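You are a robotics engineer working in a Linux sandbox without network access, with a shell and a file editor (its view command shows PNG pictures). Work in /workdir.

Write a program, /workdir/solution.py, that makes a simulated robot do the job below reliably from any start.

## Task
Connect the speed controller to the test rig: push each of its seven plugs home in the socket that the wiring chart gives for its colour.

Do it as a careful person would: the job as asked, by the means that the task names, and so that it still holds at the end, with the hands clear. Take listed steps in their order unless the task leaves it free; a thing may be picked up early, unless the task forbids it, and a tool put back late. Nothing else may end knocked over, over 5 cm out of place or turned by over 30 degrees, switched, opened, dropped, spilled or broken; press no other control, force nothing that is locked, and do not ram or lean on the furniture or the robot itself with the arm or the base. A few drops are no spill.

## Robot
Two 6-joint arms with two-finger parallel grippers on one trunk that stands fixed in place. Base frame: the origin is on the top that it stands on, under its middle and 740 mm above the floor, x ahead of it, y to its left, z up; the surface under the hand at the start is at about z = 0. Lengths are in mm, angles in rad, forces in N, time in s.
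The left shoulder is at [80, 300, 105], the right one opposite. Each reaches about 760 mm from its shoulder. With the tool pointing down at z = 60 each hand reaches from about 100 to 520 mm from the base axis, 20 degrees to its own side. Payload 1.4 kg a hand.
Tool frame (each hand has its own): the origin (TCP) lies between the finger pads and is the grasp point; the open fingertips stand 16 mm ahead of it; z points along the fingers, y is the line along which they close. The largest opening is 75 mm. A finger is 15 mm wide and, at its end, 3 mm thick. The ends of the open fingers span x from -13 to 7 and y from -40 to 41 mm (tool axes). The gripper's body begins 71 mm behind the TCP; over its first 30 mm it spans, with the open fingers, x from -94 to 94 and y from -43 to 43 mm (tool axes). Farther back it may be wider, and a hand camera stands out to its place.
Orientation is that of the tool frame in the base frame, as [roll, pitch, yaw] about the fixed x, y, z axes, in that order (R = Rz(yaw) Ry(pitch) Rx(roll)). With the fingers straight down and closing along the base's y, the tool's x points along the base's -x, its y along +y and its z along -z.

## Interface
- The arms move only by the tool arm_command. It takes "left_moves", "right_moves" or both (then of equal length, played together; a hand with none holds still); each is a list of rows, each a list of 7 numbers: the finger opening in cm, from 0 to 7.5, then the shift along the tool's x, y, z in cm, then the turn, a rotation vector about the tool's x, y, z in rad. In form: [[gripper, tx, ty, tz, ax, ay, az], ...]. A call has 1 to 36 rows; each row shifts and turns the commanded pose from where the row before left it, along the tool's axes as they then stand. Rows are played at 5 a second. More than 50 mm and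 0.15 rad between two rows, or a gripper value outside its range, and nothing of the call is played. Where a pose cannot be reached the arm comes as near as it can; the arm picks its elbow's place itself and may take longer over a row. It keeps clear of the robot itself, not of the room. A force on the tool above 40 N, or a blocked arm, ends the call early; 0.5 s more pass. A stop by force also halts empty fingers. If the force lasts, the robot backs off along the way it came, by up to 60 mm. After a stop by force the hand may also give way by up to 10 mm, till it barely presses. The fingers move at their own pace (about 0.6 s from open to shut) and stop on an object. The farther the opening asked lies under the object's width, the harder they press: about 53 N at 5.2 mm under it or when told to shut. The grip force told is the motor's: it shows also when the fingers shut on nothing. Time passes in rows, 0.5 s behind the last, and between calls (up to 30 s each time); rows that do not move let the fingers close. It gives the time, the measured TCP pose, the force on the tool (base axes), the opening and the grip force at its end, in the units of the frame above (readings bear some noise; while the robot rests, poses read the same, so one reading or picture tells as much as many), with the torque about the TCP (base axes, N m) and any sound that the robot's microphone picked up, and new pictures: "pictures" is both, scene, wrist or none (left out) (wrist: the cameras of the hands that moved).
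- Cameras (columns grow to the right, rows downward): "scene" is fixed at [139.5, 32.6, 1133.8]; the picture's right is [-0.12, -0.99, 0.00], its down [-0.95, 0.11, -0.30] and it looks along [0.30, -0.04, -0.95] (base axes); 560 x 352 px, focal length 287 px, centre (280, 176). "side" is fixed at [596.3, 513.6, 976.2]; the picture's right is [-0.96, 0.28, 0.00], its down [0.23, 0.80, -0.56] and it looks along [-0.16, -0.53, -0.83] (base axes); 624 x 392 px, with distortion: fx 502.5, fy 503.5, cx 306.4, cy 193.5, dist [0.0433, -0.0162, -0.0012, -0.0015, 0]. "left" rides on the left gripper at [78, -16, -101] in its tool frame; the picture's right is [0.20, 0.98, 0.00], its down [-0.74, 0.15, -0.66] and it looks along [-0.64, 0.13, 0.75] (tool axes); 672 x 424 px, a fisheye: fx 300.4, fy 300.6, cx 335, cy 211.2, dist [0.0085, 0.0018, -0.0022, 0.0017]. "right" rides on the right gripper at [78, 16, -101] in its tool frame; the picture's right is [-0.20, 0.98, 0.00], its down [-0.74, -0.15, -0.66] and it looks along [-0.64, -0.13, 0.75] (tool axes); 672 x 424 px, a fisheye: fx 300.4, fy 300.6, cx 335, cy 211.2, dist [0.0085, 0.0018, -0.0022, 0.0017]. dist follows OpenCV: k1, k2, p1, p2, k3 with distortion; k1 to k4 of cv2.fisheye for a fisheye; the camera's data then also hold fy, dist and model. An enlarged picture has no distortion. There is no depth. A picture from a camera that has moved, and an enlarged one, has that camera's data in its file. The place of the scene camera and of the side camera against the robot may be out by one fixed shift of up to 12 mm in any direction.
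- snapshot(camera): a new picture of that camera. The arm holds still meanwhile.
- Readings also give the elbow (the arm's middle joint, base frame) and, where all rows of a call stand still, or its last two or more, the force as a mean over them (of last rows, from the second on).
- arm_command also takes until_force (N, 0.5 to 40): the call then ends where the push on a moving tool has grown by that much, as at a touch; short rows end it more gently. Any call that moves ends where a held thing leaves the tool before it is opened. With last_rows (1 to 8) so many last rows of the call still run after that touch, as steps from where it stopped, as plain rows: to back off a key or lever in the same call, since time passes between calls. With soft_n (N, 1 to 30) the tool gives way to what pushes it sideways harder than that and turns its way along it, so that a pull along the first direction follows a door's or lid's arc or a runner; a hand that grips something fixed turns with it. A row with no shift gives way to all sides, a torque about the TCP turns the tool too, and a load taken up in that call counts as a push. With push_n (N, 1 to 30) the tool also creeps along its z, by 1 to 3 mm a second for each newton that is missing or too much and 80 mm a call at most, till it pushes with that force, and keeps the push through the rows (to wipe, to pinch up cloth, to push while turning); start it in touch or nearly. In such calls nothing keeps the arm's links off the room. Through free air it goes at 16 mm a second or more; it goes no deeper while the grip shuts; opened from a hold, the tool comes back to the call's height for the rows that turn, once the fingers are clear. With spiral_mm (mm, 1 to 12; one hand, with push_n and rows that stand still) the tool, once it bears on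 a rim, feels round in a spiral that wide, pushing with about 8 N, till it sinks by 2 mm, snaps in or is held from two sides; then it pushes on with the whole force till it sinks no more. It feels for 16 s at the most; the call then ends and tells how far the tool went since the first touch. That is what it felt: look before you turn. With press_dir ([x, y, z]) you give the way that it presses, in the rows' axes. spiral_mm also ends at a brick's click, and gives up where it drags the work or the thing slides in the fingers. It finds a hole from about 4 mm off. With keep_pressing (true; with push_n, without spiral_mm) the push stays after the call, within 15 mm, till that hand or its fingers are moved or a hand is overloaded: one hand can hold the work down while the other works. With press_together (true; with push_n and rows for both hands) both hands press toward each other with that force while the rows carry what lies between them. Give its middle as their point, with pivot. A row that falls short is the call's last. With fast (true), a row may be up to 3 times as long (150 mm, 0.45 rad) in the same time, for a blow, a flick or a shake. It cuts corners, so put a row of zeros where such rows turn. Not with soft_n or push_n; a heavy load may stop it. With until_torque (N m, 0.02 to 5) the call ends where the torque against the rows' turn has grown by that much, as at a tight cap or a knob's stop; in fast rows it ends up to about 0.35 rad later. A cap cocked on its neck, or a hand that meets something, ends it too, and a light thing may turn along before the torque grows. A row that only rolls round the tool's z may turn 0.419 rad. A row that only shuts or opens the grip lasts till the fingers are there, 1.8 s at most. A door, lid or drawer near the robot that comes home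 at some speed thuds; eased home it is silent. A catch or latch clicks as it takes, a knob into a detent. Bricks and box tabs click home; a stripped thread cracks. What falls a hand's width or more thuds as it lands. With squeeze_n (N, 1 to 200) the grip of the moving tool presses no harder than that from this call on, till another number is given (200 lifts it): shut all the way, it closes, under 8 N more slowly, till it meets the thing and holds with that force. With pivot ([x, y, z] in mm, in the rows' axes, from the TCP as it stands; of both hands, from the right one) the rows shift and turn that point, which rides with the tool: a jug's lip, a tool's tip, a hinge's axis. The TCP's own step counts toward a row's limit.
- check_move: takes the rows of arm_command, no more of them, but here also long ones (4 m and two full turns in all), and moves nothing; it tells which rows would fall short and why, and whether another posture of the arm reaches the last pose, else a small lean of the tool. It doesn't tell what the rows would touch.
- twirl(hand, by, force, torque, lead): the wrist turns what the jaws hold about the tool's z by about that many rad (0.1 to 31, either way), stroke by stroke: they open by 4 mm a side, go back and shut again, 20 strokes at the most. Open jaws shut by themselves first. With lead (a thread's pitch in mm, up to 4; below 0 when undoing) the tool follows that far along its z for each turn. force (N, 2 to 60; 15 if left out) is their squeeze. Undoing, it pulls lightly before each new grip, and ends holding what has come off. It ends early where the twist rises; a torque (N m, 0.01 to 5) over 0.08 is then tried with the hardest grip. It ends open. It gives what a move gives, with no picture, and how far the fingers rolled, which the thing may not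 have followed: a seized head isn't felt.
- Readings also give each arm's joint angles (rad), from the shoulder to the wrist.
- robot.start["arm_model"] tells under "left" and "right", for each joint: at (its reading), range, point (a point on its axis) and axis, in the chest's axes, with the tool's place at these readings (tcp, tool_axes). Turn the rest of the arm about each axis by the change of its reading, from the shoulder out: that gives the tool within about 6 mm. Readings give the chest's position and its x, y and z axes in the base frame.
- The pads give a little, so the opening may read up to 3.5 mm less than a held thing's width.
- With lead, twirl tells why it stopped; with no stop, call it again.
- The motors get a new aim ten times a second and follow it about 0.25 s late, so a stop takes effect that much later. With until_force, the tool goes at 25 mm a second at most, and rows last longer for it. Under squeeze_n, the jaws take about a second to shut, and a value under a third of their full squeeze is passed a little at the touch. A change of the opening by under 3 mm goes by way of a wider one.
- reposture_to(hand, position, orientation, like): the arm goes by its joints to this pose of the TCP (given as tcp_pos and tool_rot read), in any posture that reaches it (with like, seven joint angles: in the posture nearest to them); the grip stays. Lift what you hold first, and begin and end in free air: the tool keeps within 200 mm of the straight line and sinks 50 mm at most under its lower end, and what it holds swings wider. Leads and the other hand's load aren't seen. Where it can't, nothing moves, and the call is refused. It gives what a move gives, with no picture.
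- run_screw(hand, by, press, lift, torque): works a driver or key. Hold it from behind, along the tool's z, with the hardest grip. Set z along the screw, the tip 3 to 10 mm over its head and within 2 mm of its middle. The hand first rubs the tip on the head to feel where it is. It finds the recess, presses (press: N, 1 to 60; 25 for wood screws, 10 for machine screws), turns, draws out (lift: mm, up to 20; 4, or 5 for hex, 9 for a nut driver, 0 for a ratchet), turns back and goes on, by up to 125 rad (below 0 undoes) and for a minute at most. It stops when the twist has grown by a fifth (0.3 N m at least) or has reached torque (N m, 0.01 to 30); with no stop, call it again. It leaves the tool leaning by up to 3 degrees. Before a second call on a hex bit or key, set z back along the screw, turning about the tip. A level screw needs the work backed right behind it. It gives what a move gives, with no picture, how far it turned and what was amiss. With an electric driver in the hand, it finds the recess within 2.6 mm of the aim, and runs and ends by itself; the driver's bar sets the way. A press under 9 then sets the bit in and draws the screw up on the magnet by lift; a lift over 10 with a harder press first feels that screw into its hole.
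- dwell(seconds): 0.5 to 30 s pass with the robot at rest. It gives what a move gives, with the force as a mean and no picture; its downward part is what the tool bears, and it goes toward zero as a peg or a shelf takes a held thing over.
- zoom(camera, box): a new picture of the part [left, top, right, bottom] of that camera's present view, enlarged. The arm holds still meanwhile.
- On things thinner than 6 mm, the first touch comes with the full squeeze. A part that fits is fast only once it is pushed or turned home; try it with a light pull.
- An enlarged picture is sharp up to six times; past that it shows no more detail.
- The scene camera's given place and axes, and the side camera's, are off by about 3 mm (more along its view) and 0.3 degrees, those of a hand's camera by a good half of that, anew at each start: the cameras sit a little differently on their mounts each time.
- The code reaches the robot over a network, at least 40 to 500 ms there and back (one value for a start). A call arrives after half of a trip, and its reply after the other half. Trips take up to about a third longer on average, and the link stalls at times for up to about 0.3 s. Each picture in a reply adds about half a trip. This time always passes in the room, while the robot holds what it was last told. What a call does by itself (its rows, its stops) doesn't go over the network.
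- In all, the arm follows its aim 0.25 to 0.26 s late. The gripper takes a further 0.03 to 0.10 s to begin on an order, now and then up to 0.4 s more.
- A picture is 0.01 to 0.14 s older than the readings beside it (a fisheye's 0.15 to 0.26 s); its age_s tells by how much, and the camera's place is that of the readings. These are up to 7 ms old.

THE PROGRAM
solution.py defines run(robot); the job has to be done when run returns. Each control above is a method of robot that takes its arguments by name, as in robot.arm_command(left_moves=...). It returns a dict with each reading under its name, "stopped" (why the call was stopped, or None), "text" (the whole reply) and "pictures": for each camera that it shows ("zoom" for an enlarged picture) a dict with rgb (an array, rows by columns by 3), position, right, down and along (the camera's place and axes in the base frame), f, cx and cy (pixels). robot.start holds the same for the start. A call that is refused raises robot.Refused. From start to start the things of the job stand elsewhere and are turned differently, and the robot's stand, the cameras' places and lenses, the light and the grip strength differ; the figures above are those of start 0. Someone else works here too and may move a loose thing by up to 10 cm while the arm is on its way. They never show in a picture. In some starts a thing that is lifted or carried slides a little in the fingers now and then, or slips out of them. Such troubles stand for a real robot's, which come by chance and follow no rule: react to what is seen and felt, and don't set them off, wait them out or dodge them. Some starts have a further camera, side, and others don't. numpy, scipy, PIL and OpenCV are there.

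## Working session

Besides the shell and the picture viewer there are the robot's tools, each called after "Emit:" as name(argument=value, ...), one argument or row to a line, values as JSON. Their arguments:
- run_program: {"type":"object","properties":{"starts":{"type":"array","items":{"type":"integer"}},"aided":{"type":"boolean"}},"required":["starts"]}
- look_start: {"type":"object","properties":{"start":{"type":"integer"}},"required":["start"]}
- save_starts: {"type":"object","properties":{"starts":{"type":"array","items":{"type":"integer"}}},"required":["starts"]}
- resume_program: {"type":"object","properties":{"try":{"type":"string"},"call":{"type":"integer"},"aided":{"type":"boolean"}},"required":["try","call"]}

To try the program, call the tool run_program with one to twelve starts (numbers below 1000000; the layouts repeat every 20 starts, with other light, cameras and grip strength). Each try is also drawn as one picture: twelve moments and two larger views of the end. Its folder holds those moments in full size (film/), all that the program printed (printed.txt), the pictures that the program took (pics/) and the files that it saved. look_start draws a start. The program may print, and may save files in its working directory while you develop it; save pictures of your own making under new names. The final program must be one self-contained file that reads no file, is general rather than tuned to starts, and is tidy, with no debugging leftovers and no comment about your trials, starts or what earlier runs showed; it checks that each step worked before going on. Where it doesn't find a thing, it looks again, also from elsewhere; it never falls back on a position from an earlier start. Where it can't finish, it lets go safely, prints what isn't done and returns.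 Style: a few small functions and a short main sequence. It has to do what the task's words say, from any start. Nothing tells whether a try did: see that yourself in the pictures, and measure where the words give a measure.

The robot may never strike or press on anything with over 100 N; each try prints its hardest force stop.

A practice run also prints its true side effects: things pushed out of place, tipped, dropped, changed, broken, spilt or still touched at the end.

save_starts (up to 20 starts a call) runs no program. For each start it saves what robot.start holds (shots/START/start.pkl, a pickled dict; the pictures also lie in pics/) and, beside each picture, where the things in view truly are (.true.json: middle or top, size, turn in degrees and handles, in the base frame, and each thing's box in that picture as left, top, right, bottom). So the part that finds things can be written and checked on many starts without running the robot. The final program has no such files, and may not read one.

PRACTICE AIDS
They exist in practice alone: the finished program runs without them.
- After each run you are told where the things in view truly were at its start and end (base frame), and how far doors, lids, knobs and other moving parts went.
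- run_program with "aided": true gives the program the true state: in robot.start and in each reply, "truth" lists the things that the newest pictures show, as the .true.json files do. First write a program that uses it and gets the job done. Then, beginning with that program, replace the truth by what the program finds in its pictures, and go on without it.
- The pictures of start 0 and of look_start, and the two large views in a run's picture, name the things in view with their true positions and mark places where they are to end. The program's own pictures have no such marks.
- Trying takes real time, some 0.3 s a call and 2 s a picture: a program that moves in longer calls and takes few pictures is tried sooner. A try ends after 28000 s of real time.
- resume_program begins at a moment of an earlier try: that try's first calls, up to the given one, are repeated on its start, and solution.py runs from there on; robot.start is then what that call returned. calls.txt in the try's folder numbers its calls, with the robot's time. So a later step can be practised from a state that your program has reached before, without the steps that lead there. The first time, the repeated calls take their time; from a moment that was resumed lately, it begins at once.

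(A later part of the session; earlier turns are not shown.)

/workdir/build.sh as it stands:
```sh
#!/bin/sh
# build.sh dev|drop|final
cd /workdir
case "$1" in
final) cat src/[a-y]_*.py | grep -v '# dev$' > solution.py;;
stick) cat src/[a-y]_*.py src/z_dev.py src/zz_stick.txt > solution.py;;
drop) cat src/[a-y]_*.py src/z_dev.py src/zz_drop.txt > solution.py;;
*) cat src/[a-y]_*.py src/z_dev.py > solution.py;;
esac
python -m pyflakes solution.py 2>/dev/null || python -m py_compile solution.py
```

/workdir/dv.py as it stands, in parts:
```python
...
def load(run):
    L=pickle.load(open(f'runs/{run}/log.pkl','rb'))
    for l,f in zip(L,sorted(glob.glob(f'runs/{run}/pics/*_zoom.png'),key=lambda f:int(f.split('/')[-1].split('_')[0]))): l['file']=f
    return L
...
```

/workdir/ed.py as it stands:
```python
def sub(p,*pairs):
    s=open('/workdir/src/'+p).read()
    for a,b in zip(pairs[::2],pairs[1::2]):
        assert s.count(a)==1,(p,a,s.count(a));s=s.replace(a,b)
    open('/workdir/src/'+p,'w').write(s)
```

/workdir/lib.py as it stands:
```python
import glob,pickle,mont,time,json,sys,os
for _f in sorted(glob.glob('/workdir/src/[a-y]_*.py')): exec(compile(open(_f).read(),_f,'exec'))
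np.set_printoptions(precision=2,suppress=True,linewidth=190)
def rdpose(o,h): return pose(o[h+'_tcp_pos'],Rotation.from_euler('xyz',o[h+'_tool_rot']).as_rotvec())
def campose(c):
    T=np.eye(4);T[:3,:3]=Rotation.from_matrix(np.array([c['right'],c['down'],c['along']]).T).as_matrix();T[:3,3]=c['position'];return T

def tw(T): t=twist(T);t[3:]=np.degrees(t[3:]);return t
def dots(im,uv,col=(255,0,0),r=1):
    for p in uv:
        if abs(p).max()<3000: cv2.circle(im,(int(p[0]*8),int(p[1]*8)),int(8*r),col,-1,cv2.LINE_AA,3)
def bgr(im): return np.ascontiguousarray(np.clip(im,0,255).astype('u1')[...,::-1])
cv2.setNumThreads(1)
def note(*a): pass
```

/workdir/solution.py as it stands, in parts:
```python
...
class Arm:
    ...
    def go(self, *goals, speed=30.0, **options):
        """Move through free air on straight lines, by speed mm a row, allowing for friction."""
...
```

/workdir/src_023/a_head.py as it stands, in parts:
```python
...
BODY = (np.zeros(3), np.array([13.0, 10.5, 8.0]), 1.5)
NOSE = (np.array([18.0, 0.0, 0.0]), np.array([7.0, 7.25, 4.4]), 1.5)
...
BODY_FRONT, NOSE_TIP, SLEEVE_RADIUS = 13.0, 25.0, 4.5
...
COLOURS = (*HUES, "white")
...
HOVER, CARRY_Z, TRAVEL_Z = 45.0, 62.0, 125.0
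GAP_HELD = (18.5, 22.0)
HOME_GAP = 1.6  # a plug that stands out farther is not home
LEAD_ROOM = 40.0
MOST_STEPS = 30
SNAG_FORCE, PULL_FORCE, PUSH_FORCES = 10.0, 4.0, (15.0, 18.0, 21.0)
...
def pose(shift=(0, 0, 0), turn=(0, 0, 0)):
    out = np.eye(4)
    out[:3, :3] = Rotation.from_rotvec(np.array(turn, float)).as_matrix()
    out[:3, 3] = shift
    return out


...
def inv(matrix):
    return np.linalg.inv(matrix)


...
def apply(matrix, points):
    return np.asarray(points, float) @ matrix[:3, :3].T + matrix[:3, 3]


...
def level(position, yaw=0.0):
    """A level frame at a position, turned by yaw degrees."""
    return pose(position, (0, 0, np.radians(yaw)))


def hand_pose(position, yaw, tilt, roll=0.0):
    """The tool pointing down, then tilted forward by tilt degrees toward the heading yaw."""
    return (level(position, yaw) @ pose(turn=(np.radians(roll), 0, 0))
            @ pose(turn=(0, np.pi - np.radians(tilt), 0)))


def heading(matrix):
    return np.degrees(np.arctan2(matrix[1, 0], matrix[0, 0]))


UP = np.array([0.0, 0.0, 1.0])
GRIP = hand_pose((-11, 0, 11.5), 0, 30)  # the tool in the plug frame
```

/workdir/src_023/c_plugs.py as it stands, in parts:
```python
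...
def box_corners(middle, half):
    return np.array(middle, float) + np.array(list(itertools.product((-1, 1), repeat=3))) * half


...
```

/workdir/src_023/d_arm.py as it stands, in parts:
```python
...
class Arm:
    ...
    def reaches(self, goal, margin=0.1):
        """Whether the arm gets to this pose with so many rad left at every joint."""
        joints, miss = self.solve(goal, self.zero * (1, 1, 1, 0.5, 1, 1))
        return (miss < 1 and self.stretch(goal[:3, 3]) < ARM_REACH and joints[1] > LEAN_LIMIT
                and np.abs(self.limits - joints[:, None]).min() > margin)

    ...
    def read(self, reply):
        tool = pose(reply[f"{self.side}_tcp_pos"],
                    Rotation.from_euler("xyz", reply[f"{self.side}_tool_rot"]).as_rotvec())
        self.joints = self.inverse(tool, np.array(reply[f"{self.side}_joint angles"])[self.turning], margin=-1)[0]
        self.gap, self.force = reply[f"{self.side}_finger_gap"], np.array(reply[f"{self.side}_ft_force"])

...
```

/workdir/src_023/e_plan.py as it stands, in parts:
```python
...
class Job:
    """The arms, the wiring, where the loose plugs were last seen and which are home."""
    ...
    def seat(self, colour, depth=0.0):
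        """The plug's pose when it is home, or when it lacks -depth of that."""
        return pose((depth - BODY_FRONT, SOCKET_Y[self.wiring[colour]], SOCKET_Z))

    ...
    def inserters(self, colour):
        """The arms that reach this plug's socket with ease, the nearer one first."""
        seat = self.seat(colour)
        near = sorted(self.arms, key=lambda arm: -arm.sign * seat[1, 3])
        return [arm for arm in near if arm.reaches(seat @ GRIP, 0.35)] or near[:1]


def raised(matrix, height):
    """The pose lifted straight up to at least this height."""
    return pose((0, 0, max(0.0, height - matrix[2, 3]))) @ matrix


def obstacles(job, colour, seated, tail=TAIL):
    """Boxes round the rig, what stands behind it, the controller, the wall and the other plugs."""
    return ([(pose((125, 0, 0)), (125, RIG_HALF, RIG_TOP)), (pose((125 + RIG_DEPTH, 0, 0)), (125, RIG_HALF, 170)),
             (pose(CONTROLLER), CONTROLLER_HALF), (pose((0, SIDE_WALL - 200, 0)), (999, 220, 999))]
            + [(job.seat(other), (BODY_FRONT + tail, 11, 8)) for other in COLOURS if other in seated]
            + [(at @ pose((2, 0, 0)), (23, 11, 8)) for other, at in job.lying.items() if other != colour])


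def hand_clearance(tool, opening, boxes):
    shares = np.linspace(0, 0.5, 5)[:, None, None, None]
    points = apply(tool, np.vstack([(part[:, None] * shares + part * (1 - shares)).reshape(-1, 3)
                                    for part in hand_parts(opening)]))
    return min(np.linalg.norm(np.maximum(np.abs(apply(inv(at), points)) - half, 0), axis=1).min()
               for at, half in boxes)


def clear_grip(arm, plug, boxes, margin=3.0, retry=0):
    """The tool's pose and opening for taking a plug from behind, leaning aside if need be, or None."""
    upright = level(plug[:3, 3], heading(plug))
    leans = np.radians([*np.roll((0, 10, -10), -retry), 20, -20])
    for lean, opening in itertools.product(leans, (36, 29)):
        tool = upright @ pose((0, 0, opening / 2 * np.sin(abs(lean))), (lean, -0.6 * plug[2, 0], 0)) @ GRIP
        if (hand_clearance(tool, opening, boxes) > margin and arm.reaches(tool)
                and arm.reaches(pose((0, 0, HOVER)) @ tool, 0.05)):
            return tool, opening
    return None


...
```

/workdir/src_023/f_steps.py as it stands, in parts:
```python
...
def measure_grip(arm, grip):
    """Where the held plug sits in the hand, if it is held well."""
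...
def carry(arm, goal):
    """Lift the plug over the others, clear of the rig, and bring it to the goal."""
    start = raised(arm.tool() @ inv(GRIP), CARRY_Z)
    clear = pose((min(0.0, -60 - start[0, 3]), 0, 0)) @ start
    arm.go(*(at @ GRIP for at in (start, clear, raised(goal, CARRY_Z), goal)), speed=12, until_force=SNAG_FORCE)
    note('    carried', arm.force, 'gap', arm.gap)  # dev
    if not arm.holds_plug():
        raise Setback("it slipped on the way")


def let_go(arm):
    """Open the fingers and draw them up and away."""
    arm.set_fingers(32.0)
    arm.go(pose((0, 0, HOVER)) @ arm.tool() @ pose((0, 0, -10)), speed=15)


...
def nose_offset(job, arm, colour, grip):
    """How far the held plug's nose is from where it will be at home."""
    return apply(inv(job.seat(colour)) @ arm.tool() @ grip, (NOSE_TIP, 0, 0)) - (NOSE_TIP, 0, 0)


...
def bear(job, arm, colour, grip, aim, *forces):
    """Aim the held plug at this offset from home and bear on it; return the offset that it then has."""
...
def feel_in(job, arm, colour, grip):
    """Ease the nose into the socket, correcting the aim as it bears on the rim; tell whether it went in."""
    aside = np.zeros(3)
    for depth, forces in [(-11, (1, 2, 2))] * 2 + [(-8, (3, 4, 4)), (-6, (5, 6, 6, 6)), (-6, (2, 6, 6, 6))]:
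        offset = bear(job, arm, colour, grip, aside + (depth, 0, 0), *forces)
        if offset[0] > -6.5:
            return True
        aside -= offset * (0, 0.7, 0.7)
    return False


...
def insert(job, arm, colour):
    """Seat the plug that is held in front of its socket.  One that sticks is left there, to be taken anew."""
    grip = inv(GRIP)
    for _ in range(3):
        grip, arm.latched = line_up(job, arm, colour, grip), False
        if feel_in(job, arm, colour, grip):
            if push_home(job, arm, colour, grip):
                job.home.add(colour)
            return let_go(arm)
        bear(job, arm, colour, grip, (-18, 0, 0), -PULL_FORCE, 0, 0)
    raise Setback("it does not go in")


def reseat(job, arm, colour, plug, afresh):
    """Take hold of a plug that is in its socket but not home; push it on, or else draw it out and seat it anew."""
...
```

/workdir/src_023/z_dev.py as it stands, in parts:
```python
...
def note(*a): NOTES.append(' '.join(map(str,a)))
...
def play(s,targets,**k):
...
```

View /workdir/v/a.png

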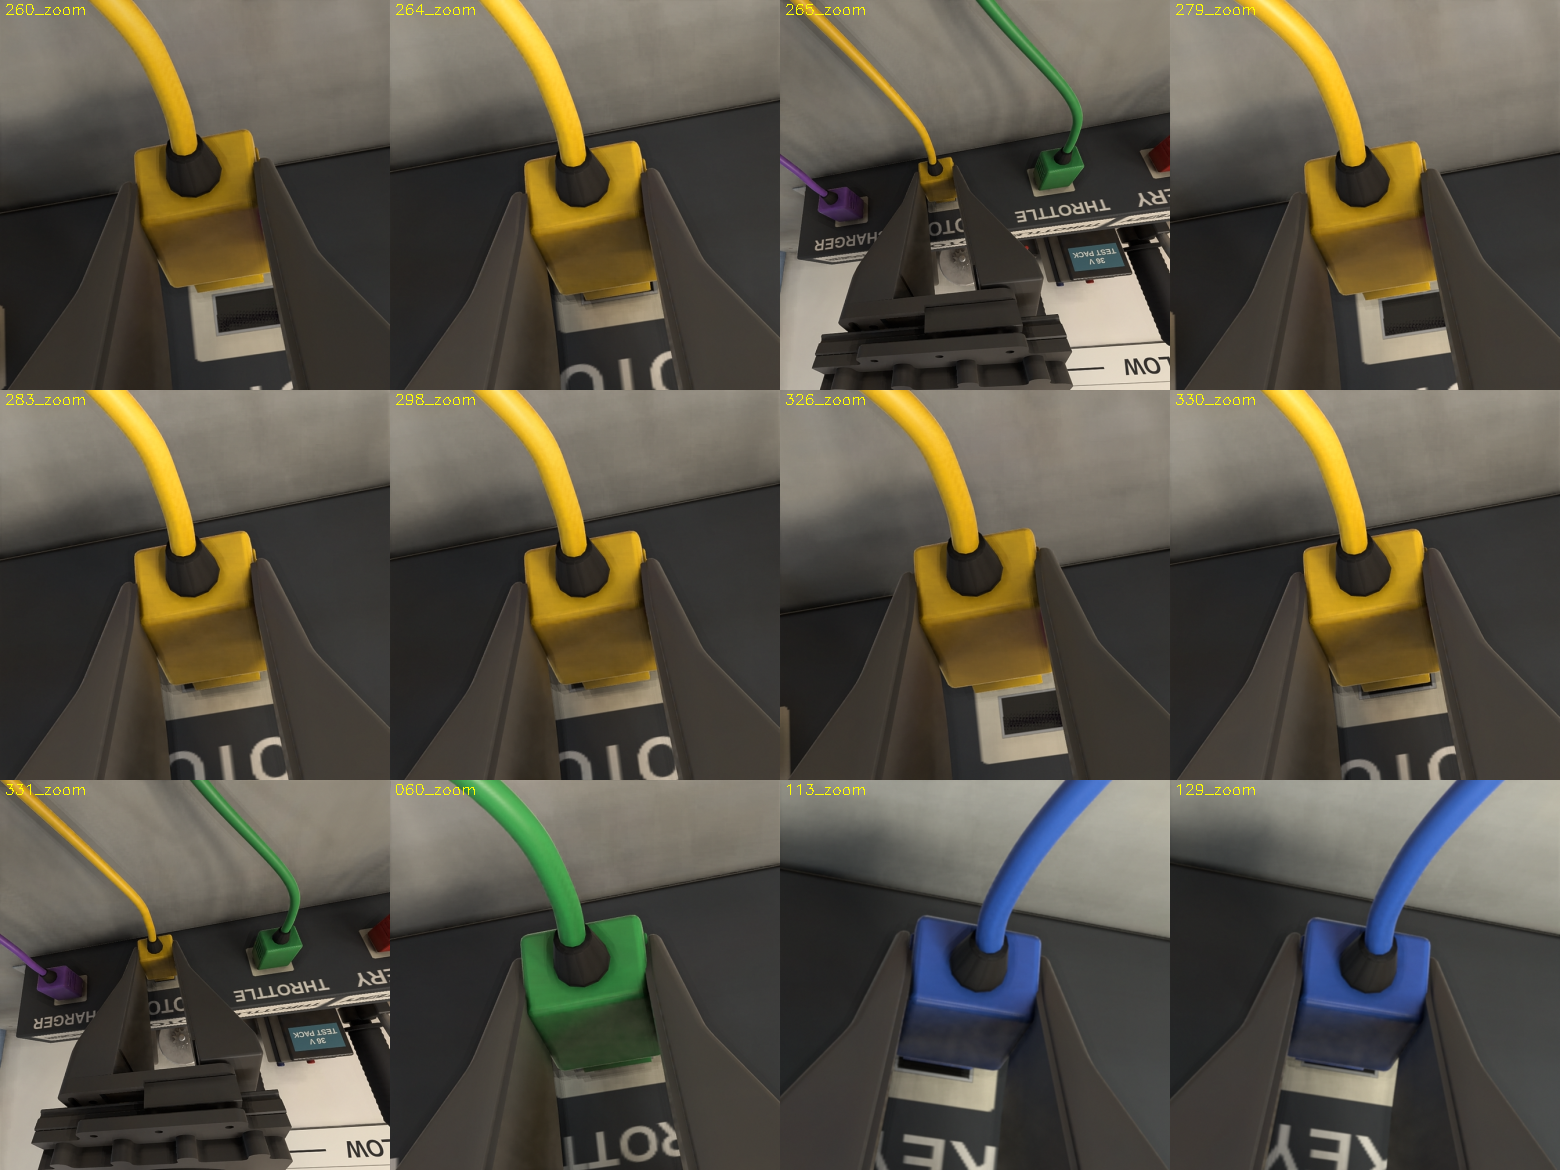

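```bash
cd /workdir && cat > t_foot2.py <<'EOF'
from lib import *
st=pickle.load(open('shots/0/start.pkl','rb'))
class R: start=st; Refused=RuntimeError
job=Job(R)
for a in job.arms: a.bench=level((490,20,0))
job.wiring=dict(blue=5,green=2,orange=4,purple=0,red=3,white=6,yellow=1)
for colour,arm in (('orange',job.arms[0]),):
  job.home=set(COLOURS)-{colour}
  for name,G in (('std',GRIP),('39',hand_pose((-13,0,10.8),0,39)),('42',hand_pose((-13.5,0,10.5),0,42))):
    print(colour,name,tw(GRIP@inv(G)))
    for h in (0,10,20,30,45,60,90):
        row=[]
        for d in (0,4,8,14,20,30):
            p=level((0,job.seat(colour)[1,3],8),h)
            c=np.vstack([box_corners(*BODY[:2]),box_corners(*NOSE[:2])]);p[0,3]-=apply(p,c)[:,0].max()+d
            B=obstacles(job,colour,job.home,0)
            cl=lambda l,o:hand_clearance(p@pose((0,0,o/2*np.sin(abs(np.radians(l)))),(np.radians(l),0,0))@G,o,B)
            row.append('x%4.0f %4.1f/%4.1f'%(p[0,3],cl(0,36),max(cl(l,o) for l in (0,10,-10,20,-20) for o in (36,29))))
        print('  h%3d'%h,' | '.join(row))
for face,y0 in ((490,20),(390,20),(440,20),(490,70),(490,-30)):
  for a in job.arms: a.bench=level((face,y0,0))
  G=hand_pose((-13,0,10.8),0,39)
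  print(face,y0,[(c[0],''.join('Y' if a.reaches(level((-25,job.seat(c)[1,3],8),h)@G) and a.reaches(level((-25,job.seat(c)[1,3],8+HOVER),h)@G,0.05) else '-' for a in job.inserters(c)[:1] for h in (-30,0,30))) for c in COLOURS])
EOF
python3 t_foot2.py
```

```text
orange std [ 0.  0.  0.  0. -0.  0.]
  h  0 x -25  0.4/ 0.4 | x -29  2.3/ 2.3 | x -33  6.3/ 6.3 | x -39 12.3/12.3 | x -45 18.3/18.3 | x -55 26.5/26.5
  h 10 x -26  0.0/ 3.8 | x -30  0.5/ 7.7 | x -34  2.9/11.4 | x -40  8.6/16.3 | x -46 14.5/19.9 | x -56 23.8/28.3
  h 20 x -26  0.0/ 3.4 | x -30  0.0/ 7.4 | x -34  1.5/11.4 | x -40  4.4/17.4 | x -46 10.2/22.3 | x -56 20.2/29.3
  h 30 x -25  0.0/ 3.0 | x -29  0.0/ 7.0 | x -33  0.0/11.0 | x -39  1.5/17.0 | x -45  6.3/23.0 | x -55 16.2/32.3
  h 45 x -23  0.0/ 2.2 | x -27  0.0/ 6.2 | x -31  0.0/10.2 | x -37  0.0/16.2 | x -43  1.8/22.2 | x -53 11.0/32.2
  h 60 x -19  0.0/ 1.3 | x -23  0.0/ 5.3 | x -27  0.0/ 9.3 | x -33  0.0/15.3 | x -39  0.0/21.3 | x -49  7.2/31.3
  h 90 x -11  0.0/ 0.0 | x -15  0.0/ 0.0 | x -19  0.0/ 1.0 | x -25  0.0/ 7.0 | x -31  0.0/13.0 | x -40  0.0/23.0
orange 39 [ 0.15  0.   -1.2   0.    9.    0.  ]
  h  0 x -25 10.1/10.1 | x -29 13.7/13.7 | x -33 17.5/17.5 | x -39 23.3/23.3 | x -45 29.2/29.2 | x -55 39.0/39.0
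  h 10 x -26  7.7/13.0 | x -30 10.7/16.8 | x -34 14.2/20.6 | x -40 19.8/24.5 | x -46 25.6/30.3 | x -56 35.4/38.0
  h 20 x -26  3.7/12.4 | x -30  7.2/16.3 | x -34 10.1/20.2 | x -40 15.3/26.1 | x -46 21.0/30.9 | x -56 30.7/39.0
  h 30 x -25  0.0/11.6 | x -29  3.1/15.5 | x -33  6.8/19.4 | x -39 11.0/25.3 | x -45 16.4/31.2 | x -55 26.0/41.2
  h 45 x -23  0.0/ 9.8 | x -27  0.0/13.7 | x -31  0.3/17.6 | x -37  5.8/23.5 | x -43 10.3/29.4 | x -53 19.4/39.4
  h 60 x -19  0.0/ 5.3 | x -23  0.0/ 9.3 | x -27  0.0/13.3 | x -33  0.1/19.3 | x -39  5.2/25.3 | x -49 13.6/34.4
  h 90 x -11  0.0/ 0.0 | x -15  0.0/ 0.0 | x -19  0.0/ 0.0 | x -25  0.0/ 5.3 | x -31  0.0/ 9.1 | x -40  0.0/18.2
orange 42 [ 0.02  0.   -1.58  0.   12.    0.  ]
  h  0 x -25 13.7/13.7 | x -29 17.3/17.3 | x -33 21.1/21.1 | x -39 26.9/26.9 | x -45 32.8/32.8 | x -55 42.2/42.6
  h 10 x -26 10.9/15.9 | x -30 14.2/19.7 | x -34 17.8/21.9 | x -40 23.4/27.3 | x -46 29.2/33.3 | x -56 39.0/40.3
  h 20 x -26  6.4/15.3 | x -30 10.2/19.2 | x -34 13.4/23.1 | x -40 18.8/29.0 | x -46 24.5/33.7 | x -56 34.1/41.9
  h 30 x -25  1.6/14.4 | x -29  5.6/18.2 | x -33  9.5/22.1 | x -39 14.2/28.0 | x -45 19.7/34.0 | x -55 29.2/43.9
  h 45 x -23  0.0/11.5 | x -27  0.0/15.5 | x -31  2.3/19.5 | x -37  8.3/25.5 | x -43 13.0/31.5 | x -53 22.1/41.5
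  h 60 x -19  0.0/ 5.5 | x -23  0.0/ 9.5 | x -27  0.0/13.5 | x -33  1.5/19.5 | x -39  4.9/25.5 | x -49 13.7/33.3
  h 90 x -11  0.0/ 0.0 | x -15  0.0/ 0.0 | x -19  0.0/ 0.0 | x -25  0.0/ 2.6 | x -31  0.0/ 7.2 | x -40  0.0/16.9
490 20 [('r', 'YYY'), ('o', 'YYY'), ('y', 'YYY'), ('g', 'YYY'), ('b', 'YYY'), ('p', 'YYY'), ('w', 'YYY')]
390 20 [('r', 'YYY'), ('o', 'YYY'), ('y', 'YYY'), ('g', 'YYY'), ('b', 'YYY'), ('p', 'YYY'), ('w', 'YYY')]
440 20 [('r', 'YYY'), ('o', 'YYY'), ('y', 'YYY'), ('g', 'YYY'), ('b', 'YYY'), ('p', 'YYY'), ('w', 'YYY')]
490 70 [('r', 'YYY'), ('o', 'YYY'), ('y', 'YYY'), ('g', 'YYY'), ('b', 'YYY'), ('p', 'YYY'), ('w', 'YYY')]
490 -30 [('r', 'YYY'), ('o', 'YYY'), ('y', 'YYY'), ('g', 'YYY'), ('b', 'YYY'), ('p', 'YYY'), ('w', 'YYY')]
```

```bash
cd /workdir && python3 - <<'EOF'
from ed import sub
sub('a_head.py', '''GRIP = hand_pose((-11, 0, 11.5), 0, 30)  # the tool in the plug frame
''', '''GRIP = hand_pose((-11, 0, 11.5), 0, 30)  # the tool in the plug frame
FLAT_GRIP = hand_pose((-12.8, 0, 10.9), 0, 38)  # for a plug at the rig's foot: it keeps the hand off the rig
''',
'''HOME_GAP = 1.6  # a plug that stands out farther is not home
''','''HOME_GAP, ENTERED_GAP = 1.6, 6.5  # a plug that stands out farther is not home, or not safely in its socket
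''')
sub('e_plan.py', '''    upright = level(plug[:3, 3], heading(plug))
    leans''','''    upright, grip = level(plug[:3, 3], heading(plug)), FLAT_GRIP if plug[0, 3] > -NOSE_TIP - 8 else GRIP
    leans''', '''(lean, -0.6 * plug[2, 0], 0)) @ GRIP''','''(lean, -0.6 * plug[2, 0], 0)) @ grip''')
sub('f_steps.py', '''    clear = pose((min(0.0, -60 - start[0, 3]), 0, 0)) @ start
    arm.go(*(at @ GRIP for at in (start, clear, raised(goal, CARRY_Z), goal)), speed=12, until_force=SNAG_FORCE)
''','''    clear = pose((min(0.0, -60 - start[0, 3]), 0, 0)) @ start
    arm.go(*(at @ GRIP for at in (clear, raised(goal, CARRY_Z), goal)), speed=12, until_force=SNAG_FORCE)
''',
'''        if offset[0] > -6.5:''','''        if offset[0] > -ENTERED_GAP:''',
'''                job.home.add(colour)
            return let_go(arm)
        bear(''','''                job.home.add(colour)
                return let_go(arm)
            grip = measure_grip(arm, grip)
            note('    unlatched', nose_offset(job, arm, colour, grip))  # dev
            if nose_offset(job, arm, colour, grip)[0] > -ENTERED_GAP:
                return let_go(arm)
        bear(''')
EOF
cat > src/zz_mouth.txt <<'EOF'

# ---- fault injection: let the plug fall at the socket's mouth, or push it against the rim as if it were in
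MOUTH=dict(rng=None,drops=3,fakes=1,fake=False,seen=set())
_feel_in=feel_in
def feel_in(job,arm,colour,grip):
    if MOUTH['rng'] is None: MOUTH['rng']=np.random.default_rng(int(arm.robot.start['pictures']['scene']['rgb'].sum())%100000)
    r=MOUTH['rng'];first=colour not in MOUTH['seen'];MOUTH['seen'].add(colour)
    if first and MOUTH['drops'] and r.random()<0.45:
        MOUTH['drops']-=1;d=r.choice([-13,-13,-14,-16,-20,-25])
        arm.go(job.seat(colour,d)@inv(grip));arm.opening=26;arm.play([arm.command]*3);arm.opening=0;arm.play([arm.command]*3)
        note('!! DROP',colour,d)
    elif first and MOUTH['fakes'] and r.random()<0.4:
        MOUTH['fakes']-=1;MOUTH['fake']=True;note('!! FAKE',colour);return True
    return _feel_in(job,arm,colour,grip)
_push_home=push_home
def push_home(job,arm,colour,grip):
    if MOUTH['fake']:
        MOUTH['fake']=False;bear(job,arm,colour,grip,(-12,0,-4),0,0);bear(job,arm,colour,grip,(-8,0,-4),8,8,0);return False
    return _push_home(job,arm,colour,grip)
EOF
sed -i 's#^drop) #mouth) cat src/[a-y]_*.py src/z_dev.py src/zz_mouth.txt > solution.py;;\ndrop) #' build.sh && ./build.sh mouth && diff -r src src_023 | grep -v '^Only' | head -60
```

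```text
diff -r src/a_head.py src_023/a_head.py
57c57
< HOME_GAP, ENTERED_GAP = 1.6, 6.5  # a plug that stands out farther is not home, or not safely in its socket
---
> HOME_GAP = 1.6  # a plug that stands out farther is not home
116d115
< FLAT_GRIP = hand_pose((-12.8, 0, 10.9), 0, 38)  # for a plug at the rig's foot: it keeps the hand off the rig
diff -r src/e_plan.py src_023/e_plan.py
55c55
<     upright, grip = level(plug[:3, 3], heading(plug)), FLAT_GRIP if plug[0, 3] > -NOSE_TIP - 8 else GRIP
---
>     upright = level(plug[:3, 3], heading(plug))
58c58
<         tool = upright @ pose((0, 0, opening / 2 * np.sin(abs(lean))), (lean, -0.6 * plug[2, 0], 0)) @ grip
---
>         tool = upright @ pose((0, 0, opening / 2 * np.sin(abs(lean))), (lean, -0.6 * plug[2, 0], 0)) @ GRIP
diff -r src/f_steps.py src_023/f_steps.py
162c162
<     arm.go(*(at @ GRIP for at in (clear, raised(goal, CARRY_Z), goal)), speed=12, until_force=SNAG_FORCE)
---
>     arm.go(*(at @ GRIP for at in (start, clear, raised(goal, CARRY_Z), goal)), speed=12, until_force=SNAG_FORCE)
219c219
<         if offset[0] > -ENTERED_GAP:
---
>         if offset[0] > -6.5:
246,250c246
<                 return let_go(arm)
<             grip = measure_grip(arm, grip)
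<             note('    unlatched', nose_offset(job, arm, colour, grip))  # dev
<             if nose_offset(job, arm, colour, grip)[0] > -ENTERED_GAP:
<                 return let_go(arm)
---
>             return let_go(arm)
```

Emit:
run_program(
  starts=[100,5,7,19,29,12],
)

```text
start 100: the program ran to its end; ended at 549 s after 343 calls; force stops 0; side effects: none; picture: runs/027_start100/film.png
truly, at the start (base frame, mm): green loom lead middle [304.0, -110.0, 4.0]; green loom plug middle [338.0, -46.0, 8.0], turned 3.0 degrees; purple loom lead middle [333.0, -127.0, 4.0]; purple loom plug middle [435.0, -69.0, 8.0], turned 1.0 degrees; yellow loom lead middle [260.0, -160.0, 4.0]; yellow loom plug middle [373.0, -212.0, 8.0], turned -86.0 degrees; orange loom lead middle [255.0, -187.0, 4.0]; orange loom plug middle [388.0, -254.0, 8.0], turned -92.0 degrees; blue loom lead middle [311.0, 144.0, 4.0]; blue loom plug middle [342.0, 63.0, 8.0], turned 180.0 degrees; red loom lead middle [298.0, 185.0, 4.0]; red loom plug middle [378.0, 117.0, 8.0], turned -178.0 degrees; white loom lead middle [272.0, 217.0, 4.0]; white loom plug middle [417.0, 267.0, 8.0], turned -87.0 degrees; scrap tray middle [335.0, 480.0, 13.0], turned -93.0 degrees; brass thumb nut middle [285.0, 662.0, 110.0], turned -90.0 degrees
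truly, at the end (base frame, mm): green loom lead middle [360.0, -84.0, 14.0]; green loom plug middle [483.0, -55.0, 38.0], turned -89.0 degrees; purple loom lead middle [340.0, -153.0, 9.0]; purple loom plug middle [483.0, -205.0, 38.0], turned -90.0 degrees; yellow loom lead middle [331.0, -124.0, 13.0]; yellow loom plug middle [483.0, -130.0, 38.0], turned -90.0 degrees; orange loom lead middle [348.0, -15.0, 13.0]; orange loom plug middle [483.0, 95.0, 38.0], turned -90.0 degrees; blue loom lead middle [346.0, 159.0, 15.0]; blue loom plug middle [483.0, 170.0, 38.0], turned -90.0 degrees; red loom lead middle [355.0, 111.0, 11.0]; red loom plug middle [483.0, 20.0, 38.0], turned -90.0 degrees; white loom lead middle [317.0, 206.0, 11.0]; white loom plug middle [483.0, 245.0, 38.0], turned -90.0 degrees; scrap tray middle [335.0, 480.0, 13.0], turned -93.0 degrees; brass thumb nut middle [285.0, 662.0, 110.0], turned -90.0 degrees
purple plug: it slipped at the socket
white plug: it slipped at the socket
All seven plugs are home.
elbow room 70 b(r)bp(y)pgprywwoo cpu 66 s, robot 549 s, calls 343, pictures 90

start 5: the program ran to its end; ended at 613 s after 374 calls; force stops 0; side effects: none; picture: runs/027_start5/film.png
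truly, at the start (base frame, mm): green loom lead middle [225.0, -83.0, 4.0]; green loom plug middle [257.0, 11.0, 8.0], turned -4.0 degrees; purple loom lead middle [212.0, -151.0, 4.0]; purple loom plug middle [297.0, -123.0, 8.0], turned 4.0 degrees; yellow loom lead middle [192.0, -160.0, 4.0]; yellow loom plug middle [325.0, -227.0, 8.0], turned -91.0 degrees; orange loom lead middle [161.0, -190.0, 4.0]; orange loom plug middle [296.0, -265.0, 8.0], turned -89.0 degrees; blue loom lead middle [209.0, 153.0, 4.0]; blue loom plug middle [247.0, 85.0, 8.0], turned 175.0 degrees; red loom lead middle [210.0, 197.0, 4.0]; red loom plug middle [293.0, 151.0, 8.0], turned 174.0 degrees; white loom lead middle [186.0, 231.0, 4.0]; white loom plug middle [332.0, 326.0, 8.0], turned -91.0 degrees; scrap tray middle [235.0, 480.0, 13.0], turned -93.0 degrees; motor leaflet middle [489.0, 700.0, 133.0], turned -90.0 degrees
truly, at the end (base frame, mm): green loom lead middle [257.0, -83.0, 14.0]; green loom plug middle [383.0, -55.0, 38.0], turned -89.0 degrees; purple loom lead middle [230.0, -156.0, 11.0]; purple loom plug middle [383.0, -205.0, 38.0], turned -90.0 degrees; yellow loom lead middle [231.0, -124.0, 15.0]; yellow loom plug middle [383.0, -130.0, 38.0], turned -90.0 degrees; orange loom lead middle [247.0, -14.0, 12.0]; orange loom plug middle [383.0, 95.0, 38.0], turned -90.0 degrees; blue loom lead middle [247.0, 159.0, 15.0]; blue loom plug middle [383.0, 170.0, 38.0], turned -90.0 degrees; red loom lead middle [253.0, 109.0, 9.0]; red loom plug middle [383.0, 20.0, 38.0], turned -90.0 degrees; white loom lead middle [214.0, 205.0, 10.0]; white loom plug middle [383.0, 245.0, 38.0], turned -90.0 degrees; scrap tray middle [235.0, 480.0, 13.0], turned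 -93.0 degrees; brass thumb nut middle [185.0, 662.0, 110.0], turned -90.0 degrees
red plug: it slipped at the socket
red plug: it does not sit well in the fingers
purple plug: it slipped at the socket
orange plug: it slipped at the socket
All seven plugs are home.
elbow room 60 gb(r)brrrp(y)ppyoow cpu 74 s, robot 613 s, calls 374, pictures 106

start 7: the program ran to its end; ended at 669 s after 363 calls; force stops 0; side effects: none; picture: runs/027_start7/film.png
truly, at the start (base frame, mm): green loom lead middle [332.0, -34.0, 4.0]; green loom plug middle [362.0, 58.0, 8.0], turned 8.0 degrees; purple loom lead middle [350.0, -84.0, 4.0]; purple loom plug middle [453.0, -42.0, 8.0], turned 5.0 degrees; yellow loom lead middle [304.0, -104.0, 4.0]; yellow loom plug middle [444.0, -150.0, 8.0], turned -84.0 degrees; orange loom lead middle [246.0, -138.0, 4.0]; orange loom plug middle [369.0, -199.0, 8.0], turned -83.0 degrees; blue loom lead middle [305.0, 196.0, 4.0]; blue loom plug middle [329.0, 119.0, 8.0], turned 175.0 degrees; red loom lead middle [309.0, 240.0, 4.0]; red loom plug middle [391.0, 182.0, 8.0], turned 176.0 degrees; white loom lead middle [278.0, 271.0, 4.0]; white loom plug middle [427.0, 328.0, 8.0], turned -93.0 degrees; scrap tray middle [335.0, 530.0, 13.0], turned -93.0 degrees; brass thumb nut middle [285.0, 712.0, 110.0], turned -90.0 degrees
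truly, at the end (base frame, mm): green loom lead middle [358.0, -33.0, 13.0]; green loom plug middle [483.0, -5.0, 38.0], turned -90.0 degrees; purple loom lead middle [331.0, -107.0, 11.0]; purple loom plug middle [483.0, -155.0, 38.0], turned -89.0 degrees; yellow loom lead middle [332.0, -74.0, 14.0]; yellow loom plug middle [483.0, -80.0, 38.0], turned -90.0 degrees; orange loom lead middle [349.0, 35.0, 12.0]; orange loom plug middle [483.0, 145.0, 38.0], turned -90.0 degrees; blue loom lead middle [346.0, 208.0, 15.0]; blue loom plug middle [483.0, 220.0, 38.0], turned -90.0 degrees; red loom lead middle [352.0, 159.0, 11.0]; red loom plug middle [483.0, 70.0, 38.0], turned -90.0 degrees; white loom lead middle [315.0, 255.0, 11.0]; white loom plug middle [483.0, 295.0, 38.0], turned -90.0 degrees; scrap tray middle [335.0, 530.0, 13.0], turned -93.0 degrees; brass thumb nut middle [285.0, 712.0, 110.0], turned -90.0 degrees
blue plug: it slipped at the socket
yellow plug: it slipped at the socket
All seven plugs are home.
elbow room 25 b(r)bbp(y)pgryywoo cpu 60 s, robot 669 s, calls 363, pictures 95

start 19: the program ran to its end; ended at 537 s after 336 calls; force stops 0; side effects: none; picture: runs/027_start19/film.png
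truly, at the start (base frame, mm): green loom lead middle [319.0, -143.0, 4.0]; green loom plug middle [360.0, -58.0, 8.0], turned -7.0 degrees; purple loom lead middle [345.0, -170.0, 4.0]; purple loom plug middle [453.0, -104.0, 8.0], turned -7.0 degrees; yellow loom lead middle [299.0, -211.0, 4.0]; yellow loom plug middle [434.0, -282.0, 8.0], turned -94.0 degrees; orange loom lead middle [261.0, -249.0, 4.0]; orange loom plug middle [386.0, -356.0, 8.0], turned -87.0 degrees; blue loom lead middle [314.0, 110.0, 4.0]; blue loom plug middle [373.0, 53.0, 8.0], turned -177.0 degrees; red loom lead middle [318.0, 145.0, 4.0]; red loom plug middle [413.0, 102.0, 8.0], turned 175.0 degrees; white loom lead middle [253.0, 178.0, 4.0]; white loom plug middle [384.0, 256.0, 8.0], turned -91.0 degrees; scrap tray middle [335.0, 430.0, 13.0], turned -93.0 degrees; brass thumb nut middle [285.0, 612.0, 110.0], turned -90.0 degrees
truly, at the end (base frame, mm): green loom lead middle [358.0, -133.0, 14.0]; green loom plug middle [483.0, -105.0, 38.0], turned -90.0 degrees; purple loom lead middle [330.0, -206.0, 11.0]; purple loom plug middle [483.0, -255.0, 38.0], turned -90.0 degrees; yellow loom lead middle [332.0, -174.0, 14.0]; yellow loom plug middle [483.0, -180.0, 38.0], turned -90.0 degrees; orange loom lead middle [346.0, -63.0, 12.0]; orange loom plug middle [483.0, 45.0, 38.0], turned -90.0 degrees; blue loom lead middle [347.0, 109.0, 15.0]; blue loom plug middle [483.0, 120.0, 38.0], turned -90.0 degrees; red loom lead middle [350.0, 59.0, 10.0]; red loom plug middle [483.0, -30.0, 38.0], turned -90.0 degrees; white loom lead middle [316.0, 155.0, 11.0]; white loom plug middle [483.0, 195.0, 38.0], turned -90.0 degrees; scrap tray middle [335.0, 430.0, 13.0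], turned -93.0 degrees; brass thumb nut middle [285.0, 612.0, 110.0], turned -90.0 degrees
green plug: it slipped at the socket
yellow plug: it slipped at the socket
All seven plugs are home.
elbow room 114 p(y)pggb(r)bryywo cpu 56 s, robot 537 s, calls 336, pictures 88

start 29: the program ran to its end; ended at 651 s after 337 calls; force stops 0; side effects: none; picture: runs/027_start29/film.png
truly, at the start (base frame, mm): green loom lead middle [283.0, -93.0, 4.0]; green loom plug middle [329.0, -11.0, 8.0], turned 4.0 degrees; purple loom lead middle [273.0, -140.0, 4.0]; purple loom plug middle [362.0, -94.0, 8.0], turned 5.0 degrees; yellow loom lead middle [245.0, -148.0, 5.0]; yellow loom plug middle [381.0, -179.0, 8.0], turned -92.0 degrees; orange loom lead middle [198.0, -194.0, 4.0]; orange loom plug middle [321.0, -288.0, 8.0], turned -94.0 degrees; blue loom lead middle [244.0, 154.0, 4.0]; blue loom plug middle [278.0, 87.0, 8.0], turned -173.0 degrees; red loom lead middle [283.0, 183.0, 4.0]; red loom plug middle [406.0, 135.0, 8.0], turned -175.0 degrees; white loom lead middle [226.0, 232.0, 4.0]; white loom plug middle [367.0, 319.0, 8.0], turned -96.0 degrees; scrap tray middle [285.0, 480.0, 13.0], turned -93.0 degrees; brass thumb nut middle [235.0, 662.0, 110.0], turned -90.0 degrees
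truly, at the end (base frame, mm): green loom lead middle [309.0, -83.0, 14.0]; green loom plug middle [433.0, -55.0, 38.0], turned -90.0 degrees; purple loom lead middle [281.0, -156.0, 11.0]; purple loom plug middle [433.0, -205.0, 38.0], turned -90.0 degrees; yellow loom lead middle [282.0, -125.0, 16.0]; yellow loom plug middle [433.0, -130.0, 38.0], turned -91.0 degrees; orange loom lead middle [296.0, -14.0, 13.0]; orange loom plug middle [433.0, 95.0, 38.0], turned -90.0 degrees; blue loom lead middle [297.0, 159.0, 15.0]; blue loom plug middle [433.0, 170.0, 38.0], turned -90.0 degrees; red loom lead middle [297.0, 107.0, 10.0]; red loom plug middle [433.0, 20.0, 38.0], turned -90.0 degrees; white loom lead middle [265.0, 205.0, 10.0]; white loom plug middle [433.0, 245.0, 38.0], turned -90.0 degrees; scrap tray middle [285.0, 480.0, 13.0], turned -93.0 degrees; brass thumb nut middle [235.0, 662.0, 110.0], turned -90.0 degrees
purple plug: it slipped at the socket
green plug: it slipped at the socket
white plug: it slipped at the socket
All seven plugs are home.
elbow room 74 b(r)bp(y)pggprywwo cpu 63 s, robot 651 s, calls 337, pictures 91

start 12: the program ran to its end; ended at 541 s after 345 calls; force stops 0; side effects: none; picture: runs/027_start12/film.png
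truly, at the start (base frame, mm): green loom lead middle [301.0, -110.0, 4.0]; green loom plug middle [335.0, -45.0, 8.0], turned 3.0 degrees; purple loom lead middle [309.0, -143.0, 4.0]; purple loom plug middle [391.0, -97.0, 8.0], turned -1.0 degrees; yellow loom lead middle [296.0, -153.0, 4.0]; yellow loom plug middle [435.0, -202.0, 8.0], turned -91.0 degrees; orange loom lead middle [241.0, -190.0, 4.0]; orange loom plug middle [360.0, -263.0, 8.0], turned -83.0 degrees; blue loom lead middle [306.0, 136.0, 4.0]; blue loom plug middle [327.0, 48.0, 8.0], turned -176.0 degrees; red loom lead middle [297.0, 192.0, 4.0]; red loom plug middle [380.0, 137.0, 8.0], turned -179.0 degrees; white loom lead middle [272.0, 214.0, 4.0]; white loom plug middle [416.0, 254.0, 8.0], turned -88.0 degrees; scrap tray middle [335.0, 480.0, 13.0], turned -93.0 degrees; brass thumb nut middle [285.0, 662.0, 110.0], turned -90.0 degrees
truly, at the end (base frame, mm): green loom lead middle [360.0, -83.0, 14.0]; green loom plug middle [483.0, -55.0, 38.0], turned -90.0 degrees; purple loom lead middle [329.0, -156.0, 12.0]; purple loom plug middle [483.0, -205.0, 38.0], turned -89.0 degrees; yellow loom lead middle [331.0, -124.0, 16.0]; yellow loom plug middle [483.0, -130.0, 38.0], turned -90.0 degrees; orange loom lead middle [348.0, -15.0, 12.0]; orange loom plug middle [483.0, 95.0, 38.0], turned -89.0 degrees; blue loom lead middle [346.0, 158.0, 15.0]; blue loom plug middle [483.0, 170.0, 38.0], turned -90.0 degrees; red loom lead middle [352.0, 109.0, 11.0]; red loom plug middle [483.0, 20.0, 38.0], turned -90.0 degrees; white loom lead middle [317.0, 206.0, 11.0]; white loom plug middle [483.0, 245.0, 38.0], turned -90.0 degrees; scrap tray middle [335.0, 480.0, 13.0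], turned -93.0 degrees; brass thumb nut middle [285.0, 662.0, 110.0], turned -90.0 degrees
red plug: it slipped at the socket
white plug: it slipped at the socket
All seven plugs are home.
elbow room 98 b(r)brrp(y)pgywwoo cpu 58 s, robot 541 s, calls 345, pictures 90
```

```bash
cd /workdir && python3 - <<'EOF'
import glob
for f in sorted(glob.glob('runs/027*/notes.txt')):
    L=open(f).read().split('\n');print(f)
    for i,l in enumerate(L):
        if l.startswith('!! DROP'):
            c=l.split()[2];see=next(m for m in L[i:] if m.startswith('    see') and c in m)
            k=next(j for j in range(i,len(L)) if L[j].startswith('== '+c))
            ih=[m.strip() for m in L[k:] if 'in hand' in m or m.startswith('!!')][:2]
            print('  ',l,see.split(c)[1],'|',' ; '.join(x[13:70] for x in ih))
        if l.startswith('!! FAKE'):
            print('  ',l,' ; '.join(m.strip()[:75] for m in L[i+2:i+5]))
        if 'stopped' in l or 'blocked' in l: print('   ',l[:200])
EOF
grep -n -B14 -A3 'does not sit' runs/027_start5/notes.txt | cut -c1-170
```

```text
runs/027_start100/notes.txt
   !! DROP purple -13  0.74 [ -29.  -212.1    8.    -0.    25.8] |  0.75/0.74 [ 0.8 -0.3 -0.4  8.9] gap 20.1 ;  0.69/0.76 [ 0.4 -0.3 -0.1  8.7] gap 20.1
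   !! DROP white -25  0.77 [-34.9 226.3   8.   -0.   -0.1] |  1.09/0.69 [1.2 0.3 1.3 0.2] gap 20.0 ;  1.10/0.70 [0.5 0.1 1.3 1.1] gap 20.0
runs/027_start12/notes.txt
   !! DROP red -13  0.55 [-25.6  -0.6   8.   -0.1 -28.3] |  1.08/0.63 [-1.9 -0.4 -4.4  8.9] gap 20.5 ;  1.01/0.76 [-3.  -0.2 -3.9  9. ] gap 20.5
   !! DROP white -25  0.85 [-36.7 228.2   8.1   0.    4. ] |  1.07/0.76 [0.7 0.2 1.1 1.4] gap 19.8 ;  1.07/0.72 [0.1 0.1 1.2 1.2] gap 19.8
runs/027_start19/notes.txt
   !! FAKE purple press [-8  0 -4] (8, 8, 0) tip [-11.6  -0.9  -4.6] [-2.7 -0.5 -0.1] ; in hand [66] 0.81/0.82 [ 0.5 -0.  -3.4  0.7] gap 20.0 ; unlatched [-11.3  -1.   -4.7]
   !! DROP green -16  0.76 [-42.4 -73.3   7.9  -0.1  20.4] |  0.71/0.78 [-0.5 -0.3  1.1  1. ] gap 20.0 ;  0.72/0.74 [-1.1 -0.2  1.3  1. ] gap 20.0
   !! DROP yellow -13  0.58 [ -28.8 -150.7    8.     0.1   24.1] |  1.03/0.91 [ 0.3 -0.2 -0.9  8.8] gap 20.1 ;  1.00/0.93 [-0.6 -0.  -0.5  8.7] gap 20.1
runs/027_start29/notes.txt
   !! DROP purple -13  0.8 [ -28.3 -216.6    8.1   -0.    24.1] |  0.76/0.85 [ 0.5 -0.2 -0.6  9. ] gap 19.9 ;  0.72/0.80 [ 0.4 -0.3 -0.6  8.9] gap 19.9
   !! DROP green -14  0.66 [-38.5 -72.4   7.9  -0.1  23.8] |  0.69/0.91 [-0.  -0.2  0.8  1.7] gap 20.0 ;  0.69/0.93 [-1.1  0.   1.2  1.8] gap 20.0
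   !! DROP white -13  0.85 [-27.6 225.8   8.1   0.2 -20.6] |  1.06/0.74 [ 0.  -0.  -1.3  8.7] gap 19.9 ;  1.05/0.80 [-0.1 -0.1 -1.4  9.1] gap 19.9
runs/027_start5/notes.txt
   !! FAKE green press [-8  0 -4] (8, 8, 0) tip [-5.4  0.5 -0.2] [-0.5 -0.7 -0.2] ; in hand [57] 0.69/0.89 [-1.8 -0.1  1.1  1.3] gap 19.9 ; unlatched [-5.7  0.6 -0.3]
   !! DROP red -20  0.48 [-26.6   3.4   7.9   0.  -36.3] |  0.88/0.61 [ 0.2 -0.6 -5.3  6.1] gap 19.8 ;  0.87/0.63 [ 1.3 -0.5 -5.7  6. ] gap 19.8
   !! DROP purple -25  0.81 [ -39.6 -218.7    8.1    0.    20. ] |  0.78/0.89 [ 0.  -0.2  0.9  1.8] gap 20.2 ;  0.74/0.89 [-0.8 -0.1  1.3  1.7] gap 20.2
   !! DROP orange -16  0.82 [-61.6  86.1   8.1  -0.   55.5] |  1.12/0.93 [-0.1  0.1 -1.7  2.4] gap 19.9 ;  1.11/0.93 [-0.9  0.  -1.4  2.3] gap 19.9
runs/027_start7/notes.txt
   !! DROP blue -25  0.74 [-50.7 148.8   7.8   0.  -16. ] | 0.89/0.93 [-0.1 -0.   1.7  2.8] gap 20.1 ; 0.88/0.91 [-0.4 -0.   1.9  2.7] gap 20.1
   !! FAKE red press [-8  0 -4] (8, 8, 0) tip [-11.7   0.7  -3.9] [ 0.8 -0.9  0. ] ; in hand [196] 0.98/0.74 [-0.4 -0.   1.4  0.8] gap 20.4 ; unlatched [-11.8   0.7  -3.9]
   !! DROP yellow -14  0.56 [ -29.4 -151.7    8.     0.1   21.7] |  1.02/0.87 [ 0.6 -0.1  0.2  8.8] gap 19.9 ;  1.01/0.87 [ 0.1 -0.   0.4  8.7] gap 19.9
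116-    closed 19.8 [-1.   0.6 -0.9  0.1 -0.5  0.1]
117-    carried [-0.1  0.8 -0.3] gap 19.8
118-    in hand [143] 0.88/0.61 [ 0.2 -0.6 -5.3  6.1] gap 19.8
119-    rig [144] 0.99 [ 0.4 -0.6 -0.2 -0.1  0.1  0.2]
120-    in hand [147] 0.87/0.63 [ 1.3 -0.5 -5.7  6. ] gap 19.8
121-    rig [148] 0.89 [ 0.2  0.7  0.5 -0.1  0.   0. ]
122-    tip [-15.5   0.8  -1.1] 4
123-    press [-11.   0.   0.] (1, 2, 2) tip [-13.8   2.1  -0.9] [-2.6  1.4 -0.6]
124-    press [-11.   -1.5   0.6] (1, 2, 2) tip [-13.9   1.7  -0.7] [-3.   1.5 -2.1]
125-    press [-8.  -2.6  1.1] (3, 4, 4) tip [-13.2   2.1  -0.5] [-6.   1.1 -0.4]
126-    press [-6.  -4.1  1.4] (5, 6, 6, 6) tip [-12.1   2.3  -0.4] [-7.6  0.5  0.3]
127-    press [-6.  -5.7  1.7] (2, 6, 6, 6) tip [-12.2   2.   -0.6] [-7.8  0.6 -0.3]
128-    press [-18   0   0] (-4.0, 0, 0) tip [-16.2  -2.1   3. ] [ 2.1 -2.3 -0.2]
129-    in hand [162] 0.83/0.70 [ 2.4 -0.3 -6.3  5.8] gap 19.8
130:!! red it does not sit well in the fingers
131-    carried [-1.2 -0.3  2. ] gap 19.8
132-    rig [168] 0.99 [-1.1  0.5  0.4 -0.1  0.  -0.1]
133-    see [168] white 0.79 [-63.9 307.2   7.9  -0.2  -0.7]
```

```bash
cd /workdir && cp -r src src_027 && ./build.sh dev
```

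```text
(no output)
```

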